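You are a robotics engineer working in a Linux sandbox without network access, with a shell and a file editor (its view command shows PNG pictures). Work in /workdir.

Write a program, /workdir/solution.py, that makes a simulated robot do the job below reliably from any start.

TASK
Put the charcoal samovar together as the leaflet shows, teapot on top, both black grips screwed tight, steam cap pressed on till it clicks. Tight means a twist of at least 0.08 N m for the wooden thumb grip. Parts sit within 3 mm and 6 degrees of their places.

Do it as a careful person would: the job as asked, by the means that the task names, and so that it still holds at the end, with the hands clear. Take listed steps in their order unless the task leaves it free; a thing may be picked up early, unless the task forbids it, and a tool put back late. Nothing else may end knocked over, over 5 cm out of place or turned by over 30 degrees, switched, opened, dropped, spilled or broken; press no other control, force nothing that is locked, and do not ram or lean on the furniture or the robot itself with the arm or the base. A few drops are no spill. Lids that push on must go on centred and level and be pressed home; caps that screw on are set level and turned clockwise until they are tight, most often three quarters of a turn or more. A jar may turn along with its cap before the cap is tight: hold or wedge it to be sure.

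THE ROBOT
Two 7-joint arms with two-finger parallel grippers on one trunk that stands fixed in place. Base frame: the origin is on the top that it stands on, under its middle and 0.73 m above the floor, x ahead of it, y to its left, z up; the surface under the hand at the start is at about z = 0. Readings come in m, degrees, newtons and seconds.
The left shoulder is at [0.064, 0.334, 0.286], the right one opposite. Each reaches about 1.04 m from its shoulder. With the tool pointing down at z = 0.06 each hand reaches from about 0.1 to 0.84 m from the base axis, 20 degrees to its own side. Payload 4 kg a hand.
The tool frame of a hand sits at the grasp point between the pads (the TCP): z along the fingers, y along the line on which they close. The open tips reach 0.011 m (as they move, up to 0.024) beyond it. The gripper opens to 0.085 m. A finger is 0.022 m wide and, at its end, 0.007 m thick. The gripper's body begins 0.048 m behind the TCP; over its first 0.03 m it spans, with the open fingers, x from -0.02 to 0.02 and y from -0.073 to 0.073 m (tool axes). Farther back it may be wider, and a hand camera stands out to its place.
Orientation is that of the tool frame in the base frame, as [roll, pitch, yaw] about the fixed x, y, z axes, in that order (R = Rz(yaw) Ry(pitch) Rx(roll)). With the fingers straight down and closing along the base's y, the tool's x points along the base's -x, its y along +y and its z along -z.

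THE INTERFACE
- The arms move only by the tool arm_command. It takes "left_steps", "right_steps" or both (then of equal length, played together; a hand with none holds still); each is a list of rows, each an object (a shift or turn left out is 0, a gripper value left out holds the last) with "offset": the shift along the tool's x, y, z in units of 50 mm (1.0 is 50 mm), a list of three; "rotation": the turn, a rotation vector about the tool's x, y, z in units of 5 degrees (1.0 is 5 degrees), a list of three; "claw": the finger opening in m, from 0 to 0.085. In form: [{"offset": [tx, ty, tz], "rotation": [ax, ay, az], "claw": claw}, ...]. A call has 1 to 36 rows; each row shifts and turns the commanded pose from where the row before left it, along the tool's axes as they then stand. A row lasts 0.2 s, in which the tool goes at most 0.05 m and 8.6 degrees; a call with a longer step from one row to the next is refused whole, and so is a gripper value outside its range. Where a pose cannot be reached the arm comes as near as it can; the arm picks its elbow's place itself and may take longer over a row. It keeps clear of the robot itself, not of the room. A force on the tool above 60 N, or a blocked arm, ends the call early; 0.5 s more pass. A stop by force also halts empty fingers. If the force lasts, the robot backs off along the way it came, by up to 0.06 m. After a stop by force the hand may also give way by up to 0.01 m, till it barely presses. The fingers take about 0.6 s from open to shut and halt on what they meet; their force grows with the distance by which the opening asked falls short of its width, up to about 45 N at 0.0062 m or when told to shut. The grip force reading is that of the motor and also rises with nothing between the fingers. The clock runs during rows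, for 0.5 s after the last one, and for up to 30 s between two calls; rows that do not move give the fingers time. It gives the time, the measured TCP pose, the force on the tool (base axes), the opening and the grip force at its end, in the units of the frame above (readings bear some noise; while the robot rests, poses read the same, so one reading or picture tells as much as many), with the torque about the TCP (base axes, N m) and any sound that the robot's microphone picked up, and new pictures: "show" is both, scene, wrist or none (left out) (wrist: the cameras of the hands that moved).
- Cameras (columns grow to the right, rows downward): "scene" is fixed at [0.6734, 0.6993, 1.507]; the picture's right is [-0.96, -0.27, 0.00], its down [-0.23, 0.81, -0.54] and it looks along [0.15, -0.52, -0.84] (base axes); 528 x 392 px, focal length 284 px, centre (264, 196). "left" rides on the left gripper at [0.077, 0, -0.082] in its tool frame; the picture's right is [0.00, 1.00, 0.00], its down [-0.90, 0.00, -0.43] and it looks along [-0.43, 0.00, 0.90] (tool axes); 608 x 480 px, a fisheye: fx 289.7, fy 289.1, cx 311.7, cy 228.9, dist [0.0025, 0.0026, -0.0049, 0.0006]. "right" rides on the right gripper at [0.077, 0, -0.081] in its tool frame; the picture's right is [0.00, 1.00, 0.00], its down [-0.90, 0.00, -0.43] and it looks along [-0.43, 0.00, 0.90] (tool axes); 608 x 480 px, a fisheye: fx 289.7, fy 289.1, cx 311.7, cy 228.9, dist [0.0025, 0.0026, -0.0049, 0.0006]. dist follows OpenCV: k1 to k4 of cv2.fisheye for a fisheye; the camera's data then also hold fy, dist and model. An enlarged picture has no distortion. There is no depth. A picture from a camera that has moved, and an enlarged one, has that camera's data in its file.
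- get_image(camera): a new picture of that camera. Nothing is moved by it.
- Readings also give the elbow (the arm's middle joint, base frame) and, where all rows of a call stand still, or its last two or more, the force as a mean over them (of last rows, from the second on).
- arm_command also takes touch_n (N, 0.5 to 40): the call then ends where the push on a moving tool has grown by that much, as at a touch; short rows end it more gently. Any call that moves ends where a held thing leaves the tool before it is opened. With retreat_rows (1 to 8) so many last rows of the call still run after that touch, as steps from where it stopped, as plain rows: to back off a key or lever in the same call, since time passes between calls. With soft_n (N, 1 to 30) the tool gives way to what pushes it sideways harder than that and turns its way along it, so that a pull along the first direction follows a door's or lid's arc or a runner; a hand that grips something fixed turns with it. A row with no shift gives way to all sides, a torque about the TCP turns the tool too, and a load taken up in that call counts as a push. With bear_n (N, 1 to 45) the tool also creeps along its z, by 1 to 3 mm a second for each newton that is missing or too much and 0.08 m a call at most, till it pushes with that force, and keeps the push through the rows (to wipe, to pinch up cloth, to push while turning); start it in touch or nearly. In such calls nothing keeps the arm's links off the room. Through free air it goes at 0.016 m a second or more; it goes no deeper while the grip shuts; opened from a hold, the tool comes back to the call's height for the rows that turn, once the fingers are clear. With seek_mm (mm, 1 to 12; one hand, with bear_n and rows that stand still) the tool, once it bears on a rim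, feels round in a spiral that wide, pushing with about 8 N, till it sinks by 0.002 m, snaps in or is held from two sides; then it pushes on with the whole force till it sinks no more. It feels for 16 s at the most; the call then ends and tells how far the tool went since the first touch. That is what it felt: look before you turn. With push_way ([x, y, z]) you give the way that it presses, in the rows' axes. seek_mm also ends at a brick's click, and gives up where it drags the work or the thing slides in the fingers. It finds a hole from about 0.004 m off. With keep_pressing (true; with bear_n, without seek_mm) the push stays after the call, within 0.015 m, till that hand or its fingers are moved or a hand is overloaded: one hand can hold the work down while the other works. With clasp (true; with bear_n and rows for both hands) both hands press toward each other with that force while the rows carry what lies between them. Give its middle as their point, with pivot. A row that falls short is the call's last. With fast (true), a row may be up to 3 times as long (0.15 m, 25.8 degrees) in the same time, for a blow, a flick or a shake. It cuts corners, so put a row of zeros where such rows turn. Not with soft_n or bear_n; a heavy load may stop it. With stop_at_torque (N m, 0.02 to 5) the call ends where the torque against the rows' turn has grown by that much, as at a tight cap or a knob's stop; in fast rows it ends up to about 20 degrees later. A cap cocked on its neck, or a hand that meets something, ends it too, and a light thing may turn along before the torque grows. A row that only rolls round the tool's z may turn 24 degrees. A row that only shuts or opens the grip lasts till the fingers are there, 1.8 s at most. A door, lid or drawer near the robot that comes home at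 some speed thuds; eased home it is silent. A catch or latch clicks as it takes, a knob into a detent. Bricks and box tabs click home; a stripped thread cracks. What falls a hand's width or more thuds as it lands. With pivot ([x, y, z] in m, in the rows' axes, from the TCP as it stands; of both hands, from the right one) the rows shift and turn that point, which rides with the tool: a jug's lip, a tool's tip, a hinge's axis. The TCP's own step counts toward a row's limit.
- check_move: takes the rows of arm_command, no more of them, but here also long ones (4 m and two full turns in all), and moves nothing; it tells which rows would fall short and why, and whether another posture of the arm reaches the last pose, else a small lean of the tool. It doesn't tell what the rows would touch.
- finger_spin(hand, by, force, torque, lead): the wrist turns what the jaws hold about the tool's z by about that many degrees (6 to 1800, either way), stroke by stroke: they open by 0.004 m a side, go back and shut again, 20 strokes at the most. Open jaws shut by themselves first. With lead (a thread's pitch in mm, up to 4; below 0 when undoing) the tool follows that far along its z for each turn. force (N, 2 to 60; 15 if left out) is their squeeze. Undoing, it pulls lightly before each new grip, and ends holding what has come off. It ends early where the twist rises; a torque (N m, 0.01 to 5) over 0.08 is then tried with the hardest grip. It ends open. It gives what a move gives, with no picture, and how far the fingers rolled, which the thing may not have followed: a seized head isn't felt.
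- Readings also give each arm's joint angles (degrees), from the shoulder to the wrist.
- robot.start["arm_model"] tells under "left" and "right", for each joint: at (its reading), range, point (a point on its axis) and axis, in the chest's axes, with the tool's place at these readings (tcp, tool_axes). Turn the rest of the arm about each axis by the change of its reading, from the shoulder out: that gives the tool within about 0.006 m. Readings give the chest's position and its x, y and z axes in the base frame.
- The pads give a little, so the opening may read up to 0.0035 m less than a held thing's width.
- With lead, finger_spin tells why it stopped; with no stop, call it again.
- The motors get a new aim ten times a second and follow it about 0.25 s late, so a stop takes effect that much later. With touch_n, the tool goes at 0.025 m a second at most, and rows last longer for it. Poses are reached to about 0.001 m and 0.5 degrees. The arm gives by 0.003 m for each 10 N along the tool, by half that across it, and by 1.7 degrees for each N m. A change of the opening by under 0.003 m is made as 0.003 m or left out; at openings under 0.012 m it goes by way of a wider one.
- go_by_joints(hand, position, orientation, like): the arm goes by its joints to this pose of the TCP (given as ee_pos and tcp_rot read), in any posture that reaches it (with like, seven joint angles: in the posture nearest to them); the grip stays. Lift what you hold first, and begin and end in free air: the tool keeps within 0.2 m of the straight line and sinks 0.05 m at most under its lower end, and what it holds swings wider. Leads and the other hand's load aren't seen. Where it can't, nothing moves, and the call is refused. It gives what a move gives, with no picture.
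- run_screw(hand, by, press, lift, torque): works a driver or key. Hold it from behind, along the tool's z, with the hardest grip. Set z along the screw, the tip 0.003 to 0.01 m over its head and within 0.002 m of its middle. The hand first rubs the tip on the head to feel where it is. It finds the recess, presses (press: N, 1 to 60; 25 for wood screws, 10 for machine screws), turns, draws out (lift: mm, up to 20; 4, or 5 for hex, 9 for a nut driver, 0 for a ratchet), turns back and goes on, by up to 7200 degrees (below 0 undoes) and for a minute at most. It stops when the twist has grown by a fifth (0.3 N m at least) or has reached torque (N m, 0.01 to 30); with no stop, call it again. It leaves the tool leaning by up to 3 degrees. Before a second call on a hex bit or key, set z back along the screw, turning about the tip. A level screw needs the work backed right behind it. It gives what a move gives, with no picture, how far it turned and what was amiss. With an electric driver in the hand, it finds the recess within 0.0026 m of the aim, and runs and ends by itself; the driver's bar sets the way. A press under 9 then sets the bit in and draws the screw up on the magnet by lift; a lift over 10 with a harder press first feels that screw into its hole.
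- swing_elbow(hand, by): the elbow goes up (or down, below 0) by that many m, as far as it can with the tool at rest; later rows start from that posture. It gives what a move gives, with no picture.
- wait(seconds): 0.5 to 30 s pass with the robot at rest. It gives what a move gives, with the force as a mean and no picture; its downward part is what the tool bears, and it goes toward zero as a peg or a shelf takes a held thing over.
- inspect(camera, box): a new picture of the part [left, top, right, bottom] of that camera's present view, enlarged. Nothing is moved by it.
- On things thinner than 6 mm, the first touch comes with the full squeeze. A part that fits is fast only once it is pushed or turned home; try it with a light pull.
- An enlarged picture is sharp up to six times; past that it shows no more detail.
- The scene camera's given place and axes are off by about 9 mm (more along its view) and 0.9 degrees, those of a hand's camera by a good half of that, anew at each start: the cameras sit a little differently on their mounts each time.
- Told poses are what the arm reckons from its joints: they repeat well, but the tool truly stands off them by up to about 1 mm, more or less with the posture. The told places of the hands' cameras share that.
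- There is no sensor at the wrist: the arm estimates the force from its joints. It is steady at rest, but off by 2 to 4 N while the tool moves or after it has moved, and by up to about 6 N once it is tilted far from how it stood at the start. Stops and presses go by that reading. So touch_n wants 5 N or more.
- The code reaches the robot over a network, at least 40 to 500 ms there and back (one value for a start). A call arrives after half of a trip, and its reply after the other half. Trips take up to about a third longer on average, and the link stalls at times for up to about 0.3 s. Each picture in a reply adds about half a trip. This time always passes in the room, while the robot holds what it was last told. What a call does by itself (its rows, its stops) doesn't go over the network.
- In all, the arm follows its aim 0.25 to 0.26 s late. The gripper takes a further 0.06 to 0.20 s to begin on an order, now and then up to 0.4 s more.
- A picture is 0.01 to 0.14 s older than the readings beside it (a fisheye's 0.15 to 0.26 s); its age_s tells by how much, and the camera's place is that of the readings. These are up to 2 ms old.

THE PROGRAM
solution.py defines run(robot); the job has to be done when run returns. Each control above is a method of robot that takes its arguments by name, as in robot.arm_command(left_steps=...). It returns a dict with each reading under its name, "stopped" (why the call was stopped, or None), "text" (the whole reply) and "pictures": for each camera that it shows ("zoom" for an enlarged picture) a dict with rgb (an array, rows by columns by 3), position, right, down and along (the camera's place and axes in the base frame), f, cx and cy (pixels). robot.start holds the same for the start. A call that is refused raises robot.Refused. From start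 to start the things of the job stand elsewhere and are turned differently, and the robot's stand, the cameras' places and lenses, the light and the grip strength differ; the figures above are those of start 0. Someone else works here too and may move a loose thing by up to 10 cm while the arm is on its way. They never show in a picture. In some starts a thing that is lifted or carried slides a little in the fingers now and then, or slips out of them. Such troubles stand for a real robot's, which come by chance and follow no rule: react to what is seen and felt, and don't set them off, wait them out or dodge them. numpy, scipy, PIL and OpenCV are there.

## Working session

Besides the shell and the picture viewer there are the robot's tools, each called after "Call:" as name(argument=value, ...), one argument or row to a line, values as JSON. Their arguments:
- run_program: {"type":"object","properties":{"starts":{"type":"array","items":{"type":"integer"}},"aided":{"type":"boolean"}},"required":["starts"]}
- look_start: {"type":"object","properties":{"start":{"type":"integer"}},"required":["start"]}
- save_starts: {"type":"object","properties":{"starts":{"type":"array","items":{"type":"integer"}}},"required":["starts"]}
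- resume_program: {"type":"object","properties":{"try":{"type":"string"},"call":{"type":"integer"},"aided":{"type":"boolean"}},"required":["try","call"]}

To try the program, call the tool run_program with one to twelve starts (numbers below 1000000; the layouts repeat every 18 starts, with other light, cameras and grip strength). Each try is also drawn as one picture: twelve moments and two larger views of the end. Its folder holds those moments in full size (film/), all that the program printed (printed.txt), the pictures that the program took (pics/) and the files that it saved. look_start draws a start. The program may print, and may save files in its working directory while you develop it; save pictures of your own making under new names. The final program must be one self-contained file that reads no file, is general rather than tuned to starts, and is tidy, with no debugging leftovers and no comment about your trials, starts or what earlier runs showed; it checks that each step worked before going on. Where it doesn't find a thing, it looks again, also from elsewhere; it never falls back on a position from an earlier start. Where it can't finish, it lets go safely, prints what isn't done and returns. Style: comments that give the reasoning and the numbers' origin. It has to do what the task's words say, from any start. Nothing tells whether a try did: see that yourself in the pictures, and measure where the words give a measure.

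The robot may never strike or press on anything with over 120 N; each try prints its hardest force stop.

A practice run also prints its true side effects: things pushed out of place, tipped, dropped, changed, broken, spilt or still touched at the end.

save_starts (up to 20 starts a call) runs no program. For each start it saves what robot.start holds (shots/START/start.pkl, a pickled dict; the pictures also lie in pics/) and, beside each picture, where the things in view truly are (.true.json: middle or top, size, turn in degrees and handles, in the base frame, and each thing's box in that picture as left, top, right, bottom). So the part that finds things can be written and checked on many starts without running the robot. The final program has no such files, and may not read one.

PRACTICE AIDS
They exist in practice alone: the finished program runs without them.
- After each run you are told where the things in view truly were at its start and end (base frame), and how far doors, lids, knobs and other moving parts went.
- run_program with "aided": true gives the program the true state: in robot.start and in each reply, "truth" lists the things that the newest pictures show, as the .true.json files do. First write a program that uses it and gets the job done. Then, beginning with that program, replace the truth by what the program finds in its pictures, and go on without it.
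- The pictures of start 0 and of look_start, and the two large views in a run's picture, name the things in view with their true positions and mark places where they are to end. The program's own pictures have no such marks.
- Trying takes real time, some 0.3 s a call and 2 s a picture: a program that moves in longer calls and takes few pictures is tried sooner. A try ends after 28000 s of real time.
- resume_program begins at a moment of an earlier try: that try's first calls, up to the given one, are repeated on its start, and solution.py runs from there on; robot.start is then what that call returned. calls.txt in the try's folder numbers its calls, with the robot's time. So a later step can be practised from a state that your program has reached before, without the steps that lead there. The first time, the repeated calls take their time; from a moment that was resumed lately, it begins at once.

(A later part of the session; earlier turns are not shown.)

```bash
cd /workdir && cat dev/src/40_fit.py dev/src/45_search.py dev/src/50_arm.py
```

```text
# ---------------------------------------------------------------- pictures, and fitting shapes to them

class View:
    """An enlarged (pinhole) picture. told is the camera's told pose, fix the error of its mount."""

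    def __init__(self, picture, fix=np.eye(4)):
        axes = np.column_stack([picture["right"], picture["down"], picture["along"]])
        self.told = frame(Rotation.from_matrix(axes).as_matrix(), picture["position"])
        self.camera = self.told @ fix
        self.rgb, self.f = picture["rgb"], picture["f"]
        self.centre = np.array([picture["cx"], picture["cy"]]) - 0.5
        self.free = np.zeros(self.rgb.shape[:2], np.uint8)
        self.free[4:-4, 4:-4] = 1
        self.blockers = []  # shapes that may hide what is looked for, each with its pose as seen from the camera
        # The root lifts the faint edges of black parts to a par with those of bright ones.
        tone = cv2.GaussianBlur(np.sqrt(self.rgb.astype(np.float32) + 8) * 16, (0, 0), 1.0)
        self.slopes = [cv2.Sobel(tone, cv2.CV_32F, *order, scale=1 / 8) for order in ((1, 0), (0, 1))]
        self.grain = max(0.35, float(np.quantile(np.linalg.norm(self.slopes[0][::3, ::3], axis=2), 0.3)))

    def pixels(self, points):
        """Columns and rows of points that are given in the camera's axes."""
        return self.centre + self.f * points[..., :2] / np.maximum(points[..., 2:], 1e-3)

    def project(self, points):
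        return self.pixels(carry(inverse(self.camera), points))

    def on_level(self, pixels, height):
        """Where the rays through pixels meet the level plane at that height."""
        flat = (np.asarray(pixels) - self.centre) / self.f
        ray = np.concatenate([flat, np.ones_like(flat[..., :1])], -1) @ self.camera[:3, :3].T
        return self.camera[:3, 3] + ray * (height - self.camera[2, 3]) / np.minimum(ray[..., 2:], -1e-6)

    def sees(self, pixels):
        return sample(self.free, pixels, cv2.INTER_NEAREST) > 0

    def outline(self, shape, pose, spacing=5):
        """A shape's edges (pose in the camera's axes) that the picture can show: points, pixels, outward normals."""
        step = spacing * max(pose[2, 3], 0.05) / self.f
        point, tangent, normal, outer = shape.edges(inverse(pose)[:3, 3], step)
        pixel, ahead, beside = (self.pixels(carry(pose, point + 1e-4 * d)) for d in (0, tangent, normal))
        across = unit(ahead - pixel) @ [[0, -1], [1, 0]]
        across *= np.where(((beside - pixel) * across).sum(1) < 0, -1, 1)[:, None]
        # Edges that run toward the camera are drawn short; they count by their length in the picture.
        length = np.minimum(np.linalg.norm(ahead - pixel, axis=1) * step / 1e-4 / spacing, 1.5)
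        keep = self.sees(pixel)
        for other, its_pose in self.blockers:
            into = inverse(its_pose)
            keep[keep] = other.hits(into[:3, 3], carry(into @ pose, point[keep])).min((1, 2), initial=9) > 0.995
        return point[keep], pixel[keep], across[keep], length[keep], outer[keep]

    def crossings(self, pixel, across, reach):
        """How surely a sharp edge crosses each normal (0 to 1), and at which offset, in steps of one pixel."""
        steps = np.arange(-reach - 3, reach + 4, dtype=float)
        along = across @ [[0, 1], [-1, 0]]
        line = pixel[:, None] + steps[:, None] * across[:, None]
        sx, sy = (sum(sample(s, line + k * along[:, None]) for k in (-1.5, 0, 1.5)) / 3 for s in self.slopes)
        rise = np.linalg.norm(sx * across[:, None, :1] + sy * across[:, None, 1:], axis=2)
        skew = np.linalg.norm(sx * along[:, None, :1] + sy * along[:, None, 1:], axis=2)[:, 3:-3]
        mid, left, right = rise[:, 3:-3], rise[:, 2:-4], rise[:, 4:-2]
        # Shadows and reflections are soft: only what stands out from the slope 3 px to the side counts.
        sharp = np.maximum(mid - np.minimum(rise[:, :-6], rise[:, 6:]) / 2 - (rise[:, :-6] + rise[:, 6:]) / 4, 0)
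        sure = sharp ** 2 / (sharp ** 2 + (2.5 * self.grain) ** 2) / (1 + (skew / (0.35 * mid + 1e-6)) ** 4)
        peak = (mid >= left) & (mid > right) & self.sees(line[:, 3:-3])
        offset = steps[3:-3] + np.clip((right - left) / (2 * (2 * mid - left - right) + 1e-6), -0.5, 0.5)
        return sure * peak, offset


def sample(image, pixels, how=cv2.INTER_LINEAR):
    where = np.clip(pixels, -99, 9999).astype(np.float32)
    if where.size == 0:
        return np.zeros(where.shape[:-1] + image.shape[2:], image.dtype)
    grid = where.reshape(-1, where.shape[-2], 2)
    return cv2.remap(image, grid, None, how).reshape(where.shape[:-1] + image.shape[2:])


def solve(shape, views, place, spread, widths, x=None, spacing=5):
    """Finds the numbers x for which the shape, at place(x, view) in each camera's axes, lies on the pictures' edges.

    spread is how far each number is expected to be from zero. Each round pairs the model's edges with those in the
    picture within about one of widths (px). Also returns the share and the length (px) of the edges that were met.
    """
    spread = np.asarray(spread, float)
    x = np.zeros(len(spread)) if x is None else np.array(x, float)
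    loose = np.flatnonzero(spread)
    for width in widths:
        normal, pull = np.diag(spread[loose] ** -2.0), -x[loose] / spread[loose] ** 2
        met = total = 0.0
        for view in views:
            pose = place(x, view)
            point, pixel, across, length, _ = view.outline(shape, pose, spacing)
            if not len(point):
                continue
            sure, offset = view.crossings(pixel, across, int(2.5 * width + 1))
            near = sure * np.exp(-0.5 * (offset / width) ** 2)
            met += length @ (sure * np.exp(-0.5 * offset ** 2)).max(1)
            total += length.sum()
            if width < 2:
                near = near * (near == near.max(1, keepdims=True))
            weight = near.sum(1)
            miss = (near * offset).sum(1) / (weight + 1e-9)
            # Neighbouring points share their errors, so each is taken as good to no better than 1 px.
            weight = length * weight / (weight + 0.3) / max(1.0, width / 2) ** 2
            moved = [view.pixels(carry(place(x + 1e-5 * np.eye(len(x))[i], view), point)) for i in loose]
            slope = (((np.array(moved) - pixel) * across).sum(2) / 1e-5).T
            normal += slope.T @ (slope * weight[:, None])
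            pull += slope.T @ (weight * miss)
        x[loose] += np.linalg.solve(normal, pull)
    return x, met / max(total, 1.0), met * spacing


COARSE = (8, 8, 6, 6, 4, 4, 3, 2)
FINE = (3, 2, 1.5, 1.2, 1, 1)
Match = namedtuple("Match", "pose share length")


def fit(shape, views, pose, spread, widths=COARSE + FINE, pivot=None, x=None, spacing=5):
    """Refines a pose. spread is along and about the pivot's axes, by default the shape's own, at its middle."""
    pivot = pose @ shift(shape.middle[2] * Z) if pivot is None else pivot
    before, after = {view: inverse(view.camera) @ pivot for view in views}, inverse(pivot) @ pose
    x, share, length = solve(shape, views, lambda x, view: before[view] @ nudge(x) @ after, spread, widths, x, spacing)
    return Match(pivot @ nudge(x) @ after, share, length)


def hide_hand(view, opening):
    """Marks the part of a picture that the camera's own hand covers."""
    to_camera = inverse(view.camera) @ view.told @ inverse(MOUNT)
    covered = np.zeros_like(view.free)
    for bar in hand_bars(opening):
        points = carry(to_camera, bar_points(bar, 15))
        points = points[points[:, 2] > 0.015]
        if len(points) > 2:
            cv2.fillConvexPoly(covered, cv2.convexHull(view.pixels(points).round().astype(np.int32)), 1)
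    margin = 2 * int(0.004 * view.f) + 3
    view.free[cv2.dilate(covered, np.ones((margin, margin), np.uint8)) > 0] = 0


def edge_maps(view, cell):
    """For each of twelve directions, how clearly a sharp edge with that normal passes each cell of the picture."""
    sx, sy = view.slopes
    xx, xy, yy = (cv2.GaussianBlur((a * b).sum(2), (0, 0), 1.0) for a, b in ((sx, sx), (sx, sy), (sy, sy)))
    size = np.sqrt((sx * sx + sy * sy).sum(2))
    sharp = np.maximum(size - cv2.GaussianBlur(size, (0, 0), 3.0), 0)
    sure = sharp ** 2 / (sharp ** 2 + (2 * view.grain) ** 2) * view.free
    spin = np.hypot(xx - yy, 2 * xy) + 1e-6
    maps = []
    for k in range(12):
        alike = ((xx - yy) * np.cos(k * np.pi / 6) + 2 * xy * np.sin(k * np.pi / 6)) / spin
        wide = cv2.dilate(sure * np.maximum(alike, 0) ** 4, np.ones((cell, cell), np.uint8))
        maps.append(cv2.GaussianBlur(wide, (0, 0), 0.6 * cell)[::cell, ::cell])
    maps = np.array(maps, np.float32)
    # Texture answers in all directions; taking off the mean keeps it from passing for an outline.
    return maps - 0.5 * maps.mean(0)


def search(shape, view, poses, reach, blur, keep):
    """Slides each pose up to reach across the picture, in steps of about blur (both m); returns the best ones."""
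    to_camera = inverse(view.camera)
    scale = view.f / (to_camera @ poses[0])[2, 3]
    cell = max(2, round(blur * scale))
    n = max(1, round(reach * scale / cell))
    maps = np.pad(edge_maps(view, cell), ((0, 0), (n, n + 1), (n, n + 1)))
    windows = np.lib.stride_tricks.sliding_window_view(maps, (2 * n + 1, 2 * n + 1), (1, 2))
    found = []
    for pose in poses:
        seen = to_camera @ pose
        _, pixel, across, length, outer = view.outline(shape, seen, 2.5 * cell)
        if len(pixel) < 6:
            continue
        column, row = (pixel / cell).round().astype(int).T
        bins = (np.arctan2(across[:, 1], across[:, 0]) / np.pi * 12).round().astype(int) % 12
        weight = length * (1 + outer)
        score = np.tensordot(weight, windows[bins, row, column], 1) / weight.sum() ** 0.75
        r, c = np.unravel_index(score.argmax(), score.shape)
        slide = np.array([c - n, r - n, 0]) * cell * seen[2, 3] / view.f
        # Sliding changes the side from which the thing is seen, so it is turned along with the line of sight.
        spin = swing(seen[:3, 3], seen[:3, 3] + slide)[:3, :3]
        found.append((score.max(), view.camera @ frame(spin @ seen[:3, :3], seen[:3, 3] + slide)))
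    return [pose for _, pose in sorted(found, key=lambda f: -f[0])[:keep]]


def directions(count):
    """Unit vectors spread evenly over the sphere, from straight up to straight down."""
    z, t = np.linspace(1, -1, count), np.arange(count) * np.pi * (3 - np.sqrt(5))
    return np.column_stack([np.sqrt(1 - z * z) * np.cos(t), np.sqrt(1 - z * z) * np.sin(t), z])



# ---------------------------------------------------------------- one arm

UPPER_ARM, FOREARM, WRIST = 0.4209, 0.3144, 0.3096  # from the joints' places in robot.start["arm_model"]


def lean_and_yaw(poses):
    """Splits tool poses into the swing from straight down (a rotation vector) and the heading of x before it."""
    x, z = poses[..., :3, 0], poses[..., :3, 2]
    return (unit(np.cross(-Z, z)) * angle_between(-Z, z)[..., None],
            heading(x + x[..., 2:] / (1.0001 - z[..., 2:]) * (z - Z)))


def tool_pose(position, yaw, lean=np.zeros(3)):
    return shift(position) @ turn(lean) @ standing((0, 0, 0), yaw + np.pi) @ DOWN


class Arm:
    def __init__(self, robot, side):
        self.robot, self.side = robot, side
        start = robot.start
        chest = frame(np.transpose(start["chest axes"]), start["chest position"])
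        self.shoulder = carry(chest, start["arm_model"][side]["point"][1])
        self.lens = start["pictures"][side]
        self.fix = np.eye(4)  # the camera's true place in its told axes
        self.load = self.held = None  # the part in the fingers, and its pose in the tool's axes
        # Home lies beside the work and above the leaflet, with every joint far from its end.
        outward = np.sign(self.shoulder[1]) * 25 * DEG
        self.home = tool_pose(self.shoulder + 0.42 * level(outward) + 0.085 * Z, outward)
        self.note(start)

    def note(self, reply):
        self.reply, self.opening = reply, reply[self.side + "_opening"]
        axes = Rotation.from_euler("xyz", reply[self.side + "_tcp_rot"], degrees=True).as_matrix()
        self.pose = frame(axes, reply[self.side + "_ee_pos"])
        return reply["stopped"]

    def posture(self, poses):
        """With the elbow up: the span from shoulder to wrist, the wrist's bearing and bend, and the tool's roll."""
        wrist = poses[..., :3, 3] - WRIST * poses[..., :3, 2] - self.shoulder
        span, bearing = np.linalg.norm(wrist, axis=-1), heading(wrist)
        pitch = np.arcsin(wrist[..., 2] / span) - np.arccos(
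            np.clip((span ** 2 + FOREARM ** 2 - UPPER_ARM ** 2) / (2 * span * FOREARM), -1, 1))
        forearm = np.cos(pitch)[..., None] * level(bearing) + np.sin(pitch)[..., None] * Z
        return span, bearing, angle_between(forearm, poses[..., :3, 2]), wrap(lean_and_yaw(poses)[1] - bearing)

    def strain(self, poses):
        """How near tool poses come to the joints' ends: 0 at ease, about 1 at a limit, infinite beyond it."""
        span, _, bend, roll = self.posture(poses)
        # The elbow's range gives spans of 0.25 to 0.735 m; the wrist bends by 117 and rolls by 175 degrees.
        room = np.array([(span - 0.26) / 0.05, (0.725 - span) / 0.04, (115 * DEG - bend) / (12 * DEG),
                         (165 * DEG - np.abs(roll)) / (80 * DEG)])
        return np.where((room > 0).all(0), (np.maximum(1 - room, 0) ** 2).sum(0), np.inf)

    def rows(self, poses):
        steps = inverse(np.array([self.pose, *poses[:-1]])) @ poses
        return [{"offset": list(offset / 0.05), "rotation": list(vector / (5 * DEG))}
                for offset, vector in zip(steps[:, :3, 3], rotation_vector(steps))]

    def command(self, rows, **options):
        return self.note(self.robot.arm_command(**{self.side + "_steps": rows}, **options))

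    def can_follow(self, poses):
        return "fall short" not in self.robot.check_move(**{self.side + "_steps": self.rows(poses)})["text"]

    def curve(self, goal, count, first=np.zeros(3), second=np.zeros(3)):
        """Poses from here to goal along a cubic curve, whose two control points are pulled off the straight line."""
        u = np.linspace(0, 1, count)[:, None]
        ends = np.array([self.pose, goal])
        (here, there), (leans, yaws), (_, bearings, _, rolls) = ends[:, :3, 3], lean_and_yaw(ends), self.posture(ends)
        position = here + u * (there - here) + 3 * u * (1 - u) * ((1 - u) * first + u * second)
        # Going by the wrist's roll, not by the shorter way round, keeps the last joint off its end.
        sweep = wrap(yaws[1] - yaws[0])
        if abs(sweep) > 20 * DEG:
            sweep = rolls[1] - rolls[0] + wrap(bearings[1] - bearings[0])
        return tool_pose(position, yaws[0] + u[:, 0] * sweep, leans[0] + u * (leans[1] - leans[0]))

    def follow(self, path, pace=0.04, **options):
        """Runs along a dense path, at most pace (m) and 7.5 degrees to a row. Returns why it was stopped, if it was."""
        steps = inverse(path[:-1]) @ path[1:]
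        effort = np.cumsum([0, *np.maximum(np.linalg.norm(steps[:, :3, 3], axis=1) / pace,
                                           np.linalg.norm(rotation_vector(steps), axis=1) / (7.5 * DEG))])
        ends = np.linspace(0, effort[-1], int(effort[-1] / 31) + 2)
        for begin, end in zip(ends, ends[1:]):
            # Two slower rows ease each end of a call, and two that stand still let the arm settle.
            count = int(end - begin) + 3
            speed = np.minimum(np.minimum(np.arange(1, count + 1), np.arange(count, 0, -1)), 3)
            marks = np.searchsorted(effort, begin + (end - begin) * np.cumsum(speed) / speed.sum() - 1e-9)
            if self.command(self.rows(path[marks]) + [{}] * 2, **options):
                return self.reply["stopped"]
        return None

    def slide(self, goal, pace=0.02, **options):
        """Goes straight to goal."""
        return self.follow(self.curve(goal, 1000), pace, **options)

    def fingers(self, opening):
        self.command([{"claw": float(min(opening, OPEN))}])

    def unwind(self):
        """Goes home by the joints, into the posture with the elbow up and the wrist's roll in mid range."""
        angles = Rotation.from_matrix(self.home[:3, :3]).as_euler("xyz", degrees=True)
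        self.note(self.robot.go_by_joints(hand=self.side, position=list(self.home[:3, 3]), orientation=list(angles),
                                          like=[-25, 15, 0, 80, 0, 85, 0]))

    def look(self, point, radius):
        """An enlarged picture of the ball of that radius round point."""
        x, y, z = carry(inverse(self.pose @ MOUNT @ self.fix), point)
        # The fisheye maps angles off its axis evenly to pixels; a box under 102 px would show no more detail.
        middle = [self.lens["cx"], self.lens["cy"]] + self.lens["f"] * np.arctan2(np.hypot(x, y), z) * unit([x, y])
        half = np.clip(1.08 * self.lens["f"] * np.arctan2(radius, np.linalg.norm([x, y, z])), 51, 220)
        middle = np.clip(middle, half, np.array(self.lens["rgb"].shape[1::-1]) - half)
        box = [int(v) for v in (*(middle - half), *(middle + half))]
        view = View(self.robot.inspect(camera=self.side, box=box)["pictures"]["zoom"], self.fix)
        hide_hand(view, self.opening)
        # The camera's told place is steadier than the tool's reading.
        self.pose = view.told @ inverse(MOUNT)
        return view
```

```bash
cd /workdir && cat dev/src/60_scene.py dev/src/65_eyes.py dev/src/70_plan.py dev/src/80_task.py
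```

```text
# ---------------------------------------------------------------- the table, and ways across it

class Scene:
    """What is known to stand where, and how an arm gets about among it."""

    def __init__(self, robot):
        self.robot = robot
        self.arms = [Arm(robot, "left"), Arm(robot, "right")]
        self.body, self.parts = samovar_set()
        self.board, self.peg, self.leaflet = furnishings()
        self.posts = [Thing("arm's foot", Shape([rod((0, 0, 0), (0, 0, 340), 50)]), shift(arm.shoulder * (1, 1, 0)))
                      for arm in self.arms]

    def things(self, *but):
        """All that stands somewhere known, apart from the board."""
        loads = [arm.load for arm in self.arms]
        return [thing for thing in (self.body, *self.parts, self.peg, self.leaflet, *self.posts)
                if thing.pose is not None and thing not in (*but, *loads)]

    def gap(self, points, things):
        """The least distance of each group of points (last two axes) from the things, up to FAR."""
        flat = points.reshape(-1, 3)
        gap, low, high = np.full(len(flat), FAR), flat.min(0), flat.max(0)
        for thing in things:
            if np.linalg.norm(thing.middle - np.clip(thing.middle, low, high)) < thing.shape.radius + FAR:
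                gap = np.minimum(gap, thing.shape.distance(carry(inverse(thing.pose), flat)))
        return gap.reshape(points.shape[:-1]).min(-1)

    def ground(self, points, margin=2 * MM):
        """The height of the table or the board under points; the board counts as margin wider."""
        if self.board.pose is None:
            return np.full(points.shape[:-1], BOARD_TOP)
        return BOARD_TOP * (np.abs(carry(inverse(self.board.pose), points)[..., :2]) < BOARD_HALF + margin).all(-1)

    def height(self, points):
        """The least height of each group of points over the ground."""
        return (points[..., 2] - self.ground(points)).min(-1)

    def route(self, arm, goal):
        """Clear curves to goal, as the pulls on their control points, the shortest first."""
        outline = hand_points(arm.opening, 14)
        if arm.load:
            outline = np.concatenate([outline, carry(arm.held, arm.load.shape.cloud)])
        random = np.random.default_rng(0)
        across = (goal[:3, 3] - arm.pose[:3, 3]) * (1, 1, 0) / 3
        choices = []
        for size in np.linspace(0, 1, 160):
            # Most curves rise first and come down last; some also bow sideways, round what is too tall to cross.
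            bow = size * random.normal(0, 0.14, 3) * (1, 1, 0)
            pulls = [bow + size * (random.normal(0, 0.04, 3) + random.uniform(0, 0.45) * Z)
                     + random.uniform(0, min(1, 4 * size)) * sign * across for sign in (-1, 1)]
            path = arm.curve(goal, 40, *pulls)
            run = np.cumsum([0, *np.linalg.norm(np.diff(path[:, :3, 3], axis=0), axis=1)])
            strain = arm.strain(path[2:])
            if np.isfinite(strain).all():
                choices.append((run[-1] + 0.05 * strain.mean(), pulls, path, run))
        for _, pulls, path, run in sorted(choices, key=lambda choice: choice[0]):
            points = carry(path, outline)
            gap = np.minimum(self.gap(points, self.things()), self.height(points))
            # A way keeps 25 mm off everything, except where its ends are nearer than that.
            needed = np.minimum(np.minimum(gap[0] + 0.25 * run, gap[-1] + 0.25 * (run[-1] - run)) - 2 * MM, 25 * MM)
            if (gap >= needed).all():
                yield pulls

    def travel(self, arm, goal, onward=()):
        """Takes the hand to goal by a clear way, if it can go on from there through the poses onward."""
        for other in self.arms:
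            if other is not arm and np.linalg.norm(other.pose[:3, 3] - other.home[:3, 3]) > 0.03:
                self.go_home(other)
        for pulls in itertools.islice(self.route(arm, goal), 4):
            if arm.can_follow(np.array([*arm.curve(goal, 21, *pulls)[1:], *onward])):
                if arm.follow(arm.curve(goal, 1500, *pulls)):
                    raise Trouble(f"the {arm.side} arm was stopped: {arm.reply['stopped']}")
                return True
        return False

    def go_home(self, arm):
        if not self.travel(arm, arm.home):
            raise Trouble(f"the {arm.side} arm finds no way home")

    def reach(self, arm, goal, onward=()):
        """Like travel, but where no way leads there from here, it tries again from home with the joints unwound."""
        if self.travel(arm, goal, onward):
            return True
        self.go_home(arm)
        if not arm.load:
            arm.unwind()
        return self.travel(arm, goal, onward)


# ---------------------------------------------------------------- keeping track of things by sight

def spread(across, up, tilt, spin):
    """How far a thing may be off: in mm across and along its axis, in degrees of tilt and about its axis."""
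    return np.array([across * MM, across * MM, up * MM, tilt * DEG, tilt * DEG, spin * DEG])


class Eyes(Scene):
    def aim(self, views, thing, pose):
        """Tells the views which things stand in the way of one that is looked for at pose."""
        middle = carry(pose, thing.shape.middle)
        placed = [(other, other.pose) for other in self.things(thing)]
        placed += [(arm.load, arm.pose @ arm.held) for arm in self.arms if arm.load not in (None, thing)]
        for view in views:
            eye, view.blockers = view.camera[:3, 3], []
            for other, at in placed:
                centre = carry(at, other.shape.middle)
                nearest = eye + np.clip((centre - eye) @ (middle - eye) / np.sum((middle - eye) ** 2), 0, 1) * (middle - eye)
                if len(other.shape.bands) and np.linalg.norm(centre - nearest) < other.shape.radius + thing.shape.radius:
                    view.blockers.append((other.shape, inverse(view.camera) @ at))

    def refit(self, thing, views, pose, allowed, reach=0.0, pivot=None):
        """Fits a thing near pose. With reach, its place in the last view is first searched for that far around."""
        self.aim(views, thing, pose)
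        pivot = pose @ shift(thing.shape.middle[2] * Z) if pivot is None else pivot
        starts = [np.zeros(6)]
        for guess in search(thing.shape, views[-1], [pose], reach, 0.6 * MM, 1) if reach else ():
            moved = (carry(guess, thing.shape.middle) - carry(pose, thing.shape.middle)) @ pivot[:3, :3]
            starts.append(np.r_[moved, 0, 0, 0])
        return max((fit(thing.shape, views, pose, allowed, COARSE + FINE, pivot, x) for x in starts),
                   key=lambda match: match.share)

    def calibrate(self, arm):
        """Measures how the arm's camera sits on its mount, from four views of the open body."""
        body, views, seen = self.body, [], []
        top = carry(body.pose, 0.18 * Z)
        outward = heading(top - arm.shoulder)
        # Rolling the hand shows the mount's sideways error and tilt; shifting it shows the error in its roll.
        for roll, beside in ((-100, 0.04), (-10, -0.05), (10, 0.05), (100, -0.04)):
            yaw = outward + roll * DEG
            position = top + 0.12 * Z + beside * level(yaw + np.pi / 2)
            position -= max(0, apart(position, arm.shoulder) - 0.6) * level(outward)
            if self.reach(arm, tool_pose(position, yaw)):
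                view = arm.look(top - 0.02 * Z, 0.125)
                match = self.refit(body, [view], body.pose, spread(15, 15, 1.5, 3), 30 * MM)
                if match.share > 0.5:
                    views.append(view)
                    seen.append(inverse(view.camera) @ match.pose)
        if len(views) < 3:
            raise Trouble(f"the {arm.side} camera does not make out the body")

        def place(x, view):
            return inverse(view.told @ nudge(x[6:])) @ body.pose @ nudge(x[:6])

        marks = np.array([(0, 0, 200), (0, 70, 165), (70, -40, 165), (-70, -40, 165)]) * MM
        allowed = np.r_[spread(20, 0, 0, 5), spread(8, 12, 1, 1)]
        x = allowed * least_squares(lambda u: np.r_[u, np.ravel([
            carry(place(allowed * u, view), marks) - carry(pose, marks) for view, pose in zip(views, seen)]) / (0.3 * MM)],
            np.zeros(12)).x
        x = solve(body.shape, views, place, allowed, FINE, x)[0]
        arm.fix, body.pose = nudge(x[6:]), body.pose @ nudge(x[:6])

    def check(self, arm, thing, allowed, reach=6 * MM, also=()):
        """Looks at a thing from where the hand is. If it is still there, its pose is brought up to date."""
        view = arm.look(thing.middle, thing.shape.radius + 12 * MM)
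        match = self.refit(thing, [*also, view], thing.pose, allowed, reach)
        if match.share > 0.45:
            thing.pose = match.pose
        return match.share > 0.45

    def check_load(self, arm):
        """Measures how the part lies in the fingers: the pads fix it along y, but it may slide and tip between them."""
        part = arm.load
        pose = arm.pose @ arm.held
        view = arm.look(carry(pose, part.shape.middle), part.shape.radius + 8 * MM)
        pivot = arm.pose @ shift((tip_reach(arm.opening) - 5 * MM) * Z)
        allowed = np.r_[np.array([2, 0.5, 1]) * MM, np.array([0.2, 3, 0.5]) * DEG]
        match = self.refit(part, [view], arm.pose @ arm.held, allowed, 5 * MM, pivot)
        if match.share < 0.35:
            raise Trouble("it is not seen in the fingers")
        arm.held = inverse(arm.pose) @ match.pose
        return view


# ---------------------------------------------------------------- choosing a grasp

HOVER = 60 * MM  # the hand looks from this far over its grasp: the tips then clear the tallest part by 40 mm
TAKE_SPARE, LEAVE_SPARE = 14 * MM, 8 * MM  # how much wider than the part the fingers come and go
MOST_LEAN = 63 * DEG  # beyond this the wrist would touch the table

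Target = namedtuple("Target", "poses any_spin entry drop lean is_seat")
Plan = namedtuple("Plan", "cost arm grasp width target")


def grasp_table(part):
    """Ways to pinch a part: tool poses in its axes, widths, costs, and families that differ only on the pad."""
    lean, across, deep = (v.ravel() for v in np.meshgrid(np.arange(-170, 181, 10), np.arange(-9, 10, 3) * MM,
                                                         np.arange(-4, 14) * MM))
    table = []
    for number, hold in enumerate(part.holds):
        width = hold.width * MM
        tip = tip_reach(width)
        line = np.outer(np.arange(hold.low + 0.25, hold.high, 0.5), Z * MM)
        aside = shift(hold.x * MM * X) @ hold.turns
        tools = (shift(line.mean(0)) @ turn(np.outer(lean * DEG, Y)) @ DOWN
                 @ shift(np.column_stack([across, 0 * deep, deep - tip])))
        x, _, z = np.moveaxis(carry(inverse(tools), line), -1, 0)
        # bite is the length (mm) of the held stretch that lies on the pad; near the pad's edge it counts less.
        bite = 0.5 * np.clip(np.minimum(PAD_HALF - np.abs(x), tip - z) / (2.5 * MM), 0, 1).sum(1)
        room = [part.shape.distance(carry(aside[0] @ tools, tip_points(width) + ahead * Z).reshape(-1, 3))
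                .reshape(len(tools), -1).min(1) for ahead in (0, 1 * MM)]
        good = (bite >= min(2.5, 0.9 * (hold.high - hold.low))) & (room[0] > 1 * MM)
        cost = (5 / np.clip(bite, 1, 10) + 0.15 * (room[1] < 1 * MM) + 12 * np.abs(across) + 8 * np.abs(deep)
                + 1.5 * number)
        for k, spin in enumerate(aside):
            table.append((spin @ tools[good], np.full(good.sum(), width), cost[good],
                          (number * 100 + k) * 1000 + lean[good]))
    return [np.concatenate(column) for column in zip(*table)]


def lean_of(tools):
    return angle_between(tools[..., :3, 2], -Z)


def tools_at(target, grasps):
    """The tool's pose for each grasp (rows) as it lets go at each of the target's poses (columns)."""
    if target.any_spin:
        grasps = standing((0, 0, 0), np.pi / 2 - heading(grasps[:, :3, 1])) @ grasps
    return raised(target.poses, target.drop)[None] @ grasps[:, None]


class Planner(Eyes):
    def __init__(self, robot):
        super().__init__(robot)
        self.grasps = {part: grasp_table(part) for part in self.parts}
        self.refused = []  # (arm, pose) that the arm turned out not to reach

    def awkwardness(self, arm, tools, lift):
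        """The cost of tool poses that the hand has to come down to from lift above."""
        cost = (arm.strain(tools) + arm.strain(raised(tools, lift))) / 2 + (lean_of(tools) / (35 * DEG)) ** 2
        for other, pose in self.refused:
            if other is arm:
                alike = np.abs((tools - pose) * (1, 1, 1, 8)).max((-1, -2)) < 0.35
                cost = np.where(alike, np.inf, cost)
        return cost

    def tightness(self, tool, width, spare, lift, part):
        """The cost of how near the hand comes to other things on its way down to tool; infinite if it touches."""
        wide = min(width + spare, OPEN)
        points = np.concatenate([carry(tool, hand_points(width, 6)),
                                 *carry(raised(tool, np.linspace(0, lift, 4)), hand_points(wide, 6))])
        gap = self.gap(points, self.things(part))
        return np.inf if min(gap, self.height(points)) < 0.8 * MM else 4 * MM / (gap + 1 * MM)

    def placing(self, arm, part, grasp, width, target):
        """The best of the target's poses for this grasp, as its cost and the tool's pose."""
        tools = tools_at(target, grasp[None])[0]
        costs = self.awkwardness(arm, tools, target.entry + 15 * MM) + np.where(lean_of(tools) > target.lean, np.inf, 0)
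        if arm.load:
            costs += 0.15 * np.linalg.norm(rotation_vector(inverse(arm.pose) @ tools), axis=1)
        best = np.inf, None
        for tried, k in enumerate(np.argsort(costs)[:24]):
            if costs[k] + 0.13 < best[0] and (arm.load or tried < 2 or best[1] is None):
                cost = costs[k] + self.tightness(tools[k], width, LEAVE_SPARE, target.entry + 15 * MM, part)
                best = min(best, (cost, tools[k]), key=lambda choice: choice[0])
        return best

    def plan_for(self, part, target):
        """The best arm and grasp to take the part from where it is to the target, or None."""
        grasps, widths, costs, families = self.grasps[part]
        keep = np.flatnonzero(lean_of(part.pose @ grasps) < MOST_LEAN)
        at_goal = tools_at(target._replace(poses=target.poses[:1]), grasps[keep])[:, 0]
        fine = lean_of(at_goal) <= target.lean
        keep, at_goal = keep[fine], at_goal[fine]
        for width in np.unique(widths[keep]):
            these = widths[keep] == width
            lowest = np.minimum(*(self.height(carry(tools, tip_points(width)))
                                  for tools in (part.pose @ grasps[keep[these]], at_goal[these])))
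            costs = costs.copy()
            costs[keep[these]] += np.where(lowest < 1.3 * MM, np.inf, 0.6 * MM / np.maximum(lowest, 1 * MM))
        keep = keep[np.argsort(costs[keep])]
        keep = keep[np.unique(families[keep], return_index=True)[1]]
        choices = []
        for arm in self.arms if len(keep) else ():
            taking = costs[keep] + self.awkwardness(arm, part.pose @ grasps[keep], HOVER)
            taking += 0.3 * np.linalg.norm(arm.pose[:3, 3] - part.pose[:3, 3])
            leaving = self.awkwardness(arm, tools_at(target, grasps[keep]), target.entry + 15 * MM).min(1)
            choices += [(a + b, a, arm, g) for a, b, g in zip(taking, leaving, keep) if np.isfinite(a + b)]
        plans = []
        # The costly check of the whole hand goes to the likeliest choices only, until eight have passed it.
        for least, taking, arm, g in sorted(choices, key=lambda choice: choice[0])[:200]:
            if len(plans) == 8 or any(least + 0.3 > plan.cost for plan in plans):
                break
            hand = carry(grasps[g], hand_points(widths[g] + 3 * MM, 6))
            cost = taking + self.tightness(part.pose @ grasps[g], widths[g], TAKE_SPARE, HOVER, part)
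            if np.isfinite(cost) and part.shape.distance(hand).min() > 0.3 * MM:
                cost += self.placing(arm, part, grasps[g], widths[g], target)[0]
                if np.isfinite(cost):
                    plans.append(Plan(cost, arm, grasps[g], widths[g], target))
        return min(plans, key=lambda plan: plan.cost, default=None)

    def seat_target(self, part):
        return Target(part.seats(), part.round, part.entry, part.drop, part.lean + 4 * DEG, True)

    def rest_target(self, part, lying=False):
        """Free places on the board from which an arm can take the part to its seat with the tool upright."""
        grid = np.stack(np.meshgrid(np.arange(-0.4, 0.41, 0.02), np.arange(-0.11, 0.12, 0.02), [BOARD_TOP]), -1)
        spots = carry(self.board.pose, grid.reshape(-1, 3))
        ring = level(np.arange(12) * 30 * DEG)
        room = self.gap(spots[:, None] + np.concatenate([r * ring + h * Z for h in (0.015, 0.08, 0.13)
                                                         for r in (0.01, part.shape.radius + 0.02)]), self.things(part))
        seat = part.seats()[0, :3, 3] + (part.entry + 0.05) * Z
        ease = [sum(arm.strain(tool_pose(p, heading(p - arm.shoulder))) for p in (spots + 0.03 * Z, seat))
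                for arm in self.arms]
        cost = np.minimum(np.min(ease, 0), 9) + 30 * MM / np.maximum(room, 0.1 * MM) + 2 * apart(spots, part.middle)
        chosen = []
        while len(chosen) < 5:
            chosen.append(spots[cost.argmin()])
            cost[apart(spots, chosen[-1]) < 0.07] += 9
        ways = turn(np.outer([1, -1], Y * 90 * DEG)) if lying else np.eye(4)[None]
        ways = ways @ shift(-part.shape.middle[2] * Z)
        ways = raised(ways, -carry(ways, part.shape.cloud)[..., 2].min(1))
        poses = shift(np.array(chosen))[:, None, None] @ spins(12)[:, None] @ ways
        return Target(poses.reshape(-1, 4, 4), True, 30 * MM, 0, MOST_LEAN, False)

    def plan(self, part):
        """Straight to its seat if one grasp suits both ends; else stood on the board, or first laid on its side."""
        plan = self.plan_for(part, self.seat_target(part)) or self.plan_for(part, self.rest_target(part))
        if not plan and part.round and part.pose[2, 2] < -0.3:
            plan = self.plan_for(part, self.rest_target(part, lying=True))
        if not plan:
            raise Trouble("no grasp is within reach")
        return plan


# ---------------------------------------------------------------- the job

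TOUCH = 7  # N: the force reading is off by up to 4 N while the tool moves


class Job(Planner):
    def take(self, part):
        """Picks the part up, and returns the plan that the grasp was chosen for."""
        plan = self.plan(part)
        arm = plan.arm
        tool = part.pose @ plan.grasp
        if arm.opening < OPEN - 2 * MM:
            arm.fingers(OPEN)
        if not self.reach(arm, raised(tool, HOVER), [tool]):
            self.refused.append((arm, tool))
            raise Trouble("the arm does not get there")
        upright = part.pose[2, 2] > np.cos(3 * DEG)
        if not self.check(arm, part, spread(3, 0.3, 0.3, 0 if part.round else 3) if upright else spread(3, 3, 3, 3)):
            raise Trouble("it is no longer where it was")
        tool = part.pose @ plan.grasp
        arm.fingers(plan.width + TAKE_SPARE)
        arm.slide(raised(tool, 18 * MM))
        if arm.slide(tool, 4 * MM, touch_n=10):
            arm.slide(raised(arm.pose, HOVER))
            raise Trouble("the fingers met something on the way down")
        arm.fingers(0)
        if not -4 * MM < arm.opening - plan.width < 2 * MM:
            self.let_go(arm, plan.width, HOVER)
            raise Trouble("the fingers did not close on it")
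        arm.load, arm.held = part, inverse(arm.pose) @ part.pose
        arm.slide(raised(arm.pose, HOVER), 15 * MM)
        return plan

    def let_go(self, arm, width, lift):
        if arm.load:
            arm.load.pose = arm.pose @ arm.held
        arm.load = None
        arm.fingers(width + LEAVE_SPARE)
        arm.slide(raised(arm.pose, lift))
        arm.fingers(OPEN)

    def bring(self, arm, width, target):
        """Carries the load to just over the target; returns the tool's pose for letting go there."""
        part, lift = arm.load, target.entry + 15 * MM
        tool = self.placing(arm, part, inverse(arm.held), width, target)[1]
        if tool is None or not self.reach(arm, raised(tool, lift), [tool]):
            raise Trouble("no way leads to its place")
        close = self.check_load(arm)
        if target.is_seat:
            if not self.check(arm, part.host, spread(1.5, 0.5, 0.3, 1), also=[close]):
                raise Trouble(f"the {part.host.name} is no longer where it was")
            target = self.seat_target(part)
        tools = tools_at(target, inverse(arm.held)[None])[0]
        return tools[np.abs(tools - tool).sum((1, 2)).argmin()]

    def lower(self, arm, tool, entry, beyond):
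        """Lowers the load until it touches, at most beyond the tool pose; returns how far above that it stopped."""
        arm.slide(raised(tool, entry + 3 * MM))
        arm.slide(raised(tool, -beyond), 1.5 * MM, touch_n=TOUCH)
        return arm.pose[2, 3] - tool[2, 3]
```

```bash
cd /workdir && cat dev/build.sh dev/resume.sh dev/dv.py dev/hooks.py dev/truthscene.py dev/e7.py dev/t4.py dev/sheet.py
```

```text
#!/bin/sh
# usage: dev/build.sh [extra files appended]
cd /workdir && cat dev/src/*.py "$@" > solution.py && python -c "import ast;ast.parse(open('solution.py').read())" && wc -l solution.py
#!/bin/sh
# usage: dev/resume.sh STATE.pkl extra files
S=$1; shift
python -c "import base64,sys;print('import pickle,base64\nSTATE=pickle.loads(base64.b64decode(%r))'%base64.b64encode(open('$S','rb').read()))" > /tmp/state.py
/workdir/dev/build.sh /tmp/state.py "$@"
import pickle,sys,glob,json,time,os
sys.path.insert(0,'/workdir/dev')
from sheet import sheet
for _f in sorted(glob.glob('/workdir/dev/src/*.py')): exec(compile(open(_f).read(),_f,'exec'))
np.set_printoptions(precision=4, suppress=True, linewidth=200)
def loadpic(f): return pickle.load(open(f,'rb'))['pictures']['zoom']
def draw(view,shape,pose,im=None,sp=5,col=None):
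    im=view.rgb.copy() if im is None else im
    p,px,ac,l,o=view.outline(shape,inverse(view.camera)@pose,sp)
    if len(p):
        s,off=view.crossings(px,ac,3); g=(s*np.exp(-.5*off**2)).max(1)
        for q,k in zip(px,g): cv2.circle(im,(int(q[0]*8),int(q[1]*8)),8,col or ((0,255,0) if k>.4 else (255,0,255)),-1,cv2.LINE_AA,3)
    return im
def pp(T): return '%s ax %s yaw %.1f'%(np.round(T[:3,3]*1e3,2),np.round(T[:3,2],3),heading(T[:3,0])/DEG)
def tri(obs):
    A=np.zeros((3,3));b=np.zeros(3)
    for v,u in obs:
        d=unit(v.camera[:3,:3]@np.r_[(np.array(u)-v.centre)/v.f,1]); M=np.eye(3)-np.outer(d,d); A+=M; b+=M@v.camera[:3,3]
    return np.linalg.solve(A,b)
def loadview(f):
    d=pickle.load(open(f,'rb')); T=d['told']
    v=View(dict(rgb=cv2.imdecode(d['png'],1),right=T[:3,0],down=T[:3,1],along=T[:3,2],position=T[:3,3],f=d['f'],cx=d['centre'][0]+.5,cy=d['centre'][1]+.5))
    v.camera=d['camera']; v.free=cv2.imdecode(d['free'],0); v.d=d; v.name=os.path.basename(f)[:-4]
    return v
def LV(run,n): return loadview(glob.glob('/workdir/runs/%03d_*/%03d_*.pkl'%(run,n))[0])


# ======== development hooks
import pickle, time, traceback
np.set_printoptions(precision=2, suppress=True, linewidth=200)
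_N=[0]; _T0=time.process_time()
def draw(view,shape,pose,im=None,sp=6):
    im=view.rgb.copy() if im is None else im
    p,px,ac,l,o=view.outline(shape,inverse(view.camera)@pose,sp)
    if len(p):
        s,off=view.crossings(px,ac,3); g=(s*np.exp(-.5*off**2)).max(1)
        for q,k in zip(px,g): cv2.circle(im,(int(q[0]*8),int(q[1]*8)),8,(0,255,0) if k>.4 else (255,0,255),-1,cv2.LINE_AA,3)
    return im
def keep(name,view,shape=None,pose=None,**extra):
    _N[0]+=1; n='%03d_%s'%(_N[0],name.replace(' ','_'))
    im=view.rgb if shape is None else draw(view,shape,pose)
    cv2.imwrite(n+'.jpg',im[...,::-1],[cv2.IMWRITE_JPEG_QUALITY,88])
    pickle.dump(dict(png=cv2.imencode('.png',view.rgb)[1],free=cv2.imencode('.png',view.free)[1],told=view.told,camera=view.camera,f=view.f,centre=view.centre,pose=pose,**extra),open(n+'.pkl','wb'))
    return n
def delta(a,b,shape=None):
    d=inverse(a)@b
    if shape is not None: m=shift(shape.middle[2]*Z); d=inverse(m)@d@m
    return '%s %s'%(np.round(d[:3,3]*1e3,1),np.round(rotation_vector(d)/DEG,1))
_refit=Eyes.refit
def refit(self,thing,views,pose,allowed,reach=0.0,pivot=None):
    m=_refit(self,thing,views,pose,allowed,reach,pivot)
    held=[(a.load.name,a.pose@a.held) for a in self.arms if a.load]
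    n=keep(('held_' if pivot is not None else '')+thing.name,views[-1],thing.shape,m.pose,prior=pose,pivot=pivot,allowed=allowed,share=m.share,things=[(t.name,t.pose) for t in self.things()],held=held)
    d=delta(pose,m.pose,thing.shape) if pivot is None else delta(pivot,m.pose@inverse(pose)@pivot)
    print('  %s share %.2f len %.0f d %s'%(n,m.share,m.length,d))
    return m
Eyes.refit=refit
_note=Arm.note
def note(self,reply):
    r=_note(self,reply)
    extra=[k+': '+str(v) for k,v in reply.items() if not k.startswith(('left_','right_','chest','left joints','right joints','stopped in')) and k not in('time','text','stopped','pictures','truth','arm_model')]
    if r or extra: print('    t',reply['time'],self.side,'STOP',(r or '')[:90],extra,'F',reply[self.side+'_ft_force'],'op',self.opening)
    return r
Arm.note=note
_plan=Planner.plan
def plan(self,part):
    p=_plan(self,part); T=part.pose@p.grasp
    print('t %.0f cpu %.0f PLAN %s %s cost %.2f w %.0f lean %.0f tip %s %s'%(max(a.reply['time'] for a in self.arms),time.process_time()-_T0,part.name,p.arm.side,p.cost,p.width*1e3,lean_of(T)/DEG,np.round(carry(p.grasp,[0,0,tip_reach(p.width)])*1e3),'seat' if p.target.is_seat else 'rest'))
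    return p
Planner.plan=plan
def save_state(J,tag):
    st=dict(fix=[a.fix for a in J.arms],things={t.name:(t.pose,getattr(t,'mounted',0)) for t in (J.body,*J.parts,J.board,J.peg,J.leaflet)},calls=_CALLS[0],start={k:v for k,v in _START[0].items() if k!='pictures'},lens={a.side:{**a.lens,'rgb':np.zeros(a.lens['rgb'].shape[:2]+(0,),np.uint8)} for a in J.arms})
    pickle.dump(st,open('state_%03d_%s.pkl'%(_CALLS[0],tag.replace(' ','_')),'wb'))
_CALLS=[0]; _START=[None]
class Counted:
    def __init__(s,robot):
        s.r=robot; s.start=robot.start; s.Refused=robot.Refused; s.truth={}
        if 'STATE' in globals():
            s.start={**STATE['start'],**robot.start,'pictures':STATE['lens']}; _CALLS[0]=STATE['calls']
        _START[0]=s.start
    def __getattr__(s,n):
        f=getattr(s.r,n)
        def g(**k):
            _CALLS[0]+=1; r=f(**k); s.last=r
            return r
        return g
def restore(J):
    if 'STATE' not in globals(): return False
    for a,f in zip(J.arms,STATE['fix']): a.fix=f
    for t in (J.body,*J.parts,J.board,J.peg,J.leaflet): t.pose,t.mounted=STATE['things'][t.name]
    return True
NAMES={'tap key':'tap key','ring cover':'ring cover','steam cap':'steam cap','chimney damper':'chimney damper','teapot crown':'teapot crown','brewing teapot':'brewing teapot','leaf infuser':'leaf infuser','teapot cover':'teapot cover'}
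def truth_pose(t,thing):
    yaw=t['yaw']*DEG; c=np.array(t['centre'])
    if t['name']=='charcoal samovar': return standing(c*[1,1,0]-0.03*level(yaw-np.pi/2)+[0,0,.012],yaw)
    if t['name']=='samovar board': return standing(c*[1,1,0],yaw)
    if t['name']=='samovar leaflet': return standing(c*[1,1,0]+0.0965*level(yaw-np.pi/2),yaw)
    T=standing(c,yaw)@turn(X*t['tilt']*DEG)@shift(-thing.shape.middle)
    if t['tilt']==0: T[2,3]=round(T[2,3]/.012)*.012
    return T
def seed(scene,truth):
    grips=[p for p in scene.parts if 'grip' in p.name]
    for t in truth:
        n=t['name']
        if n=='wooden thumb grip': th=grips.pop(0)
        else: th={'charcoal samovar':scene.body,'samovar board':scene.board,'samovar leaflet':scene.leaflet,**{p.name:p for p in scene.parts}}.get(n)
        if th: th.pose=truth_pose(t,th)
def ft(arm): return arm.reply[arm.side+'_ft_force'],arm.reply[arm.side+'_ft_torque']
def tests(J):
    robot=J.robot; arm=J.arms[1]; cover,lg,rg,cap=J.parts[1:5]
    arm.fingers(0); top=carry(cap.pose,17.5*MM*Z)
    T=tool_pose(top+(tip_reach(0)+3*MM)*Z,lean_and_yaw(arm.pose)[1]); arm.slide(T)
    arm.slide(raised(T,-15*MM),1*MM,touch_n=7); print('  touch cap top at',(arm.pose[2,3]-T[2,3])*1e3+3)
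    for f in (10,15,20,25,30,35,40,45):
        arm.command([{}]*5,bear_n=f); print('  bear',f,(arm.pose[:3,3]-T[:3,3])*1e3+[0,0,3],ft(arm))
        if 'click' in arm.reply['text']: print(arm.reply['text'][-300:]); break
    arm.slide(raised(T,45*MM)); arm.fingers(OPEN)
    J.check(arm,cap,spread(2,3,2,0)); print('CAP',delta(cap.seats()[0],cap.pose))
    for g in (lg,rg):
        P=carry(g.pose,11*MM*Z)+tip_reach(.023)*Z; bearing=heading(P-arm.shoulder); start=tool_pose(P,bearing+90*DEG)
        arm.slide(raised(arm.pose,.02)); arm.slide(raised(start,.05)); J.check(arm,g,spread(2,1,.2,0)); print(g.name,g.pose[:3,3]*1e3)
        start[:2,3]=g.pose[:2,3]
        arm.fingers(.031); arm.slide(start)
        if g is lg:
            for k in range(5):
                arm.fingers(0); f0=ft(arm); arm.command([{'rotation':[0,0,4]}]*9+[{}]); print(' stroke',k,f0,ft(arm),arm.reply['right_gripper_force'],delta(start,arm.pose)); arm.fingers(.031); arm.slide(start)
            J.check(arm,g,spread(2,1,.2,0)); print(g.name,g.pose[:3,3]*1e3)
        arm.fingers(0); base=None
        for k in range(40 if g is lg else 10):
            arm.command([{'rotation':[0,0,.8 if g is lg else .4]},{}]); print('  ',k,ft(arm),arm.opening,delta(start,arm.pose))
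            tz=arm.reply['right_ft_torque'][2]
            if k==1: base=tz
            if k>1 and abs(tz-base)>.2: break
        arm.fingers(.031); J.check(arm,g,spread(2,1,.2,0)); print(g.name,g.pose[:3,3]*1e3)
        arm.slide(raised(arm.pose,.05))
    arm.fingers(OPEN)
    J.check(arm,cover,spread(1,1,.3,3))
_bring=Job.bring
def bring(self,arm,width,target):
    part,lift=arm.load,target.entry+15*MM
    if part.name!='brewing teapot': return _bring(self,arm,width,target)
    tool=self.placing(arm,part,inverse(arm.held),width,target)[1]
    side=raised(tool,lift)@shift(0.1*Y*np.sign((arm.shoulder-tool[:3,3])@tool[:3,1]))
    print('reach',self.reach(arm,side,[raised(tool,lift),tool])); self.check_load(arm)
    self.check(arm,part.host,spread(1.5,.5,.3,0))
    tool=tools_at(self.seat_target(part),inverse(arm.held)[None])[0,0]; arm.slide(raised(tool,lift)); self.check_load(arm)
    return tools_at(self.seat_target(part),inverse(arm.held)[None])[0,0]
Job.bring=bring
def run(robot):
    robot=Counted(robot); J=Job(robot)
    if not restore(J):
        seed(J,robot.start['truth'])
        for arm in J.arms:
            arm.follow(arm.curve(shift(arm.home[:3,3]*(1,.8,1))@frame(arm.pose[:3,:3]),500)); arm.unwind()
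        for arm in J.arms:
            J.calibrate(arm); print(arm.side,'fix',delta(np.eye(4),arm.fix),'body',J.body.pose[:3,3]*1e3)
    tests(J)
    for part in J.parts:
        if part.mounted or part.name=='tap key': continue
        save_state(J,part.name)
        for attempt in range(4):
          try:
                plan=J.take(part); arm=plan.arm; tg=plan.target
                print('  opening %.1f'%(arm.opening*1e3))
                tool=J.bring(arm,plan.width,tg)
                h=J.lower(arm,tool,tg.entry,0 if tg.drop else 6*MM)
                print('  lowered: height %.1f'%(h*1e3),'lateral',(arm.pose[:2,3]-tool[:2,3])*1e3)
                if tg.is_seat and 'grip' in part.name: screw(J,arm,part,'left' in part.name)
                if tg.is_seat and part.name=='steam cap':
                    for f in (10,15,20,25,35,45):
                        arm.command([{}]*6,bear_n=f); print('  bear',f,(arm.pose[:3,3]-tool[:3,3])*1e3,ft(arm))
                        if 'click' in arm.reply['text']: print(arm.reply['text']); break
                J.let_go(arm,plan.width,HOVER)
                if tg.is_seat:
                    part.pose=raised(part.pose,-tg.drop)
                    J.check(arm,part,spread(2,3,2,0 if part.round else 3))
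                    print('  SEATED',delta(part.seats()[np.abs(part.seats()-part.pose).sum((1,2)).argmin()],part.pose))
                    part.mounted=True
                    break
                J.check(arm,part,spread(2,.3,.3,0))
          except Trouble as e:
            print('TROUBLE',part.name,e)
            if any(a.load for a in J.arms): return
            for a in J.arms:
                for t in robot.get_image(camera=a.side)['truth']:
                    if t['name']==part.name: part.pose=truth_pose(t,part)
    for a in J.arms: J.go_home(a)
exec(open('dev/dv.py').read()); exec(open('dev/truthscene.py').read())
class R: pass
for n in map(int,sys.argv[1:]):
    r=R(); r.start=pickle.load(open('shots/%d/start.pkl'%n,'rb')); t0=time.time()
    S=Planner(r); seed(S,json.load(open(glob.glob('shots/%d/pics/*scene.true.json'%n)[0]))['things'])
    for a in S.arms: a.pose=a.home
    print('start',n,'%.1f'%(time.time()-t0))
    for p in S.parts:
        for k in range(4):
            t0=time.time()
            try: pl=S.plan(p)
            except Trouble as e: print('  ',p.name,e); break
            a=pl.arm; T=p.pose@pl.grasp; tip=carry(pl.grasp,[0,0,tip_reach(pl.width)])*1e3
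            a.pose=a.home; a.opening=OPEN; r1=next(S.route(a,raised(T,HOVER)),None)
            a.pose=raised(T,HOVER); a.load=p; a.held=inverse(pl.grasp); a.opening=pl.width
            c,G=S.placing(a,p,pl.grasp,pl.width,pl.target)
            r2=next(S.route(a,raised(G,pl.target.entry+.015)),None)
            print('   %-18s %-5s cost %.2f w %.0f lean %3.0f->%3.0f tip %s roll %4.0f->%4.0f %s routes %d%d %.1fs'%(p.name,a.side,pl.cost,pl.width*1e3,lean_of(T)/DEG,lean_of(G)/DEG,np.round(tip,0),a.posture(T)[3]/DEG,a.posture(G)[3]/DEG,'seat' if pl.target.is_seat else 'REST %s'%np.round(G[:2,3],2),r1 is not None,r2 is not None,time.time()-t0))
            p.pose=raised(G@a.held,-pl.target.drop); a.load=None; a.pose=a.home
            if pl.target.is_seat: break
        p.pose=p.seats()[0]
from PIL import Image, ImageDraw
import sys
def sheet(files,out,cols=3,scale=1.0,labels=None):
    ims=[Image.open(f).convert('RGB') if isinstance(f,str) else Image.fromarray(f) for f in files]
    w=int(max(i.width for i in ims)*scale);h=int(max(i.height for i in ims)*scale)
    rows=(len(ims)+cols-1)//cols
    S=Image.new('RGB',(w*cols,h*rows))
    for k,i in enumerate(ims):
        i=i.resize((int(i.width*scale),int(i.height*scale)),Image.LANCZOS)
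        lab=labels[k] if labels else (files[k][-28:] if isinstance(files[k],str) else str(k))
        ImageDraw.Draw(i).text((3,3),lab,fill=(0,255,0))
        S.paste(i,((k%cols)*w,(k//cols)*h))
    S.save(out)
if __name__=='__main__':
    sheet(sys.argv[4:],sys.argv[1],int(sys.argv[2]),float(sys.argv[3]))
```

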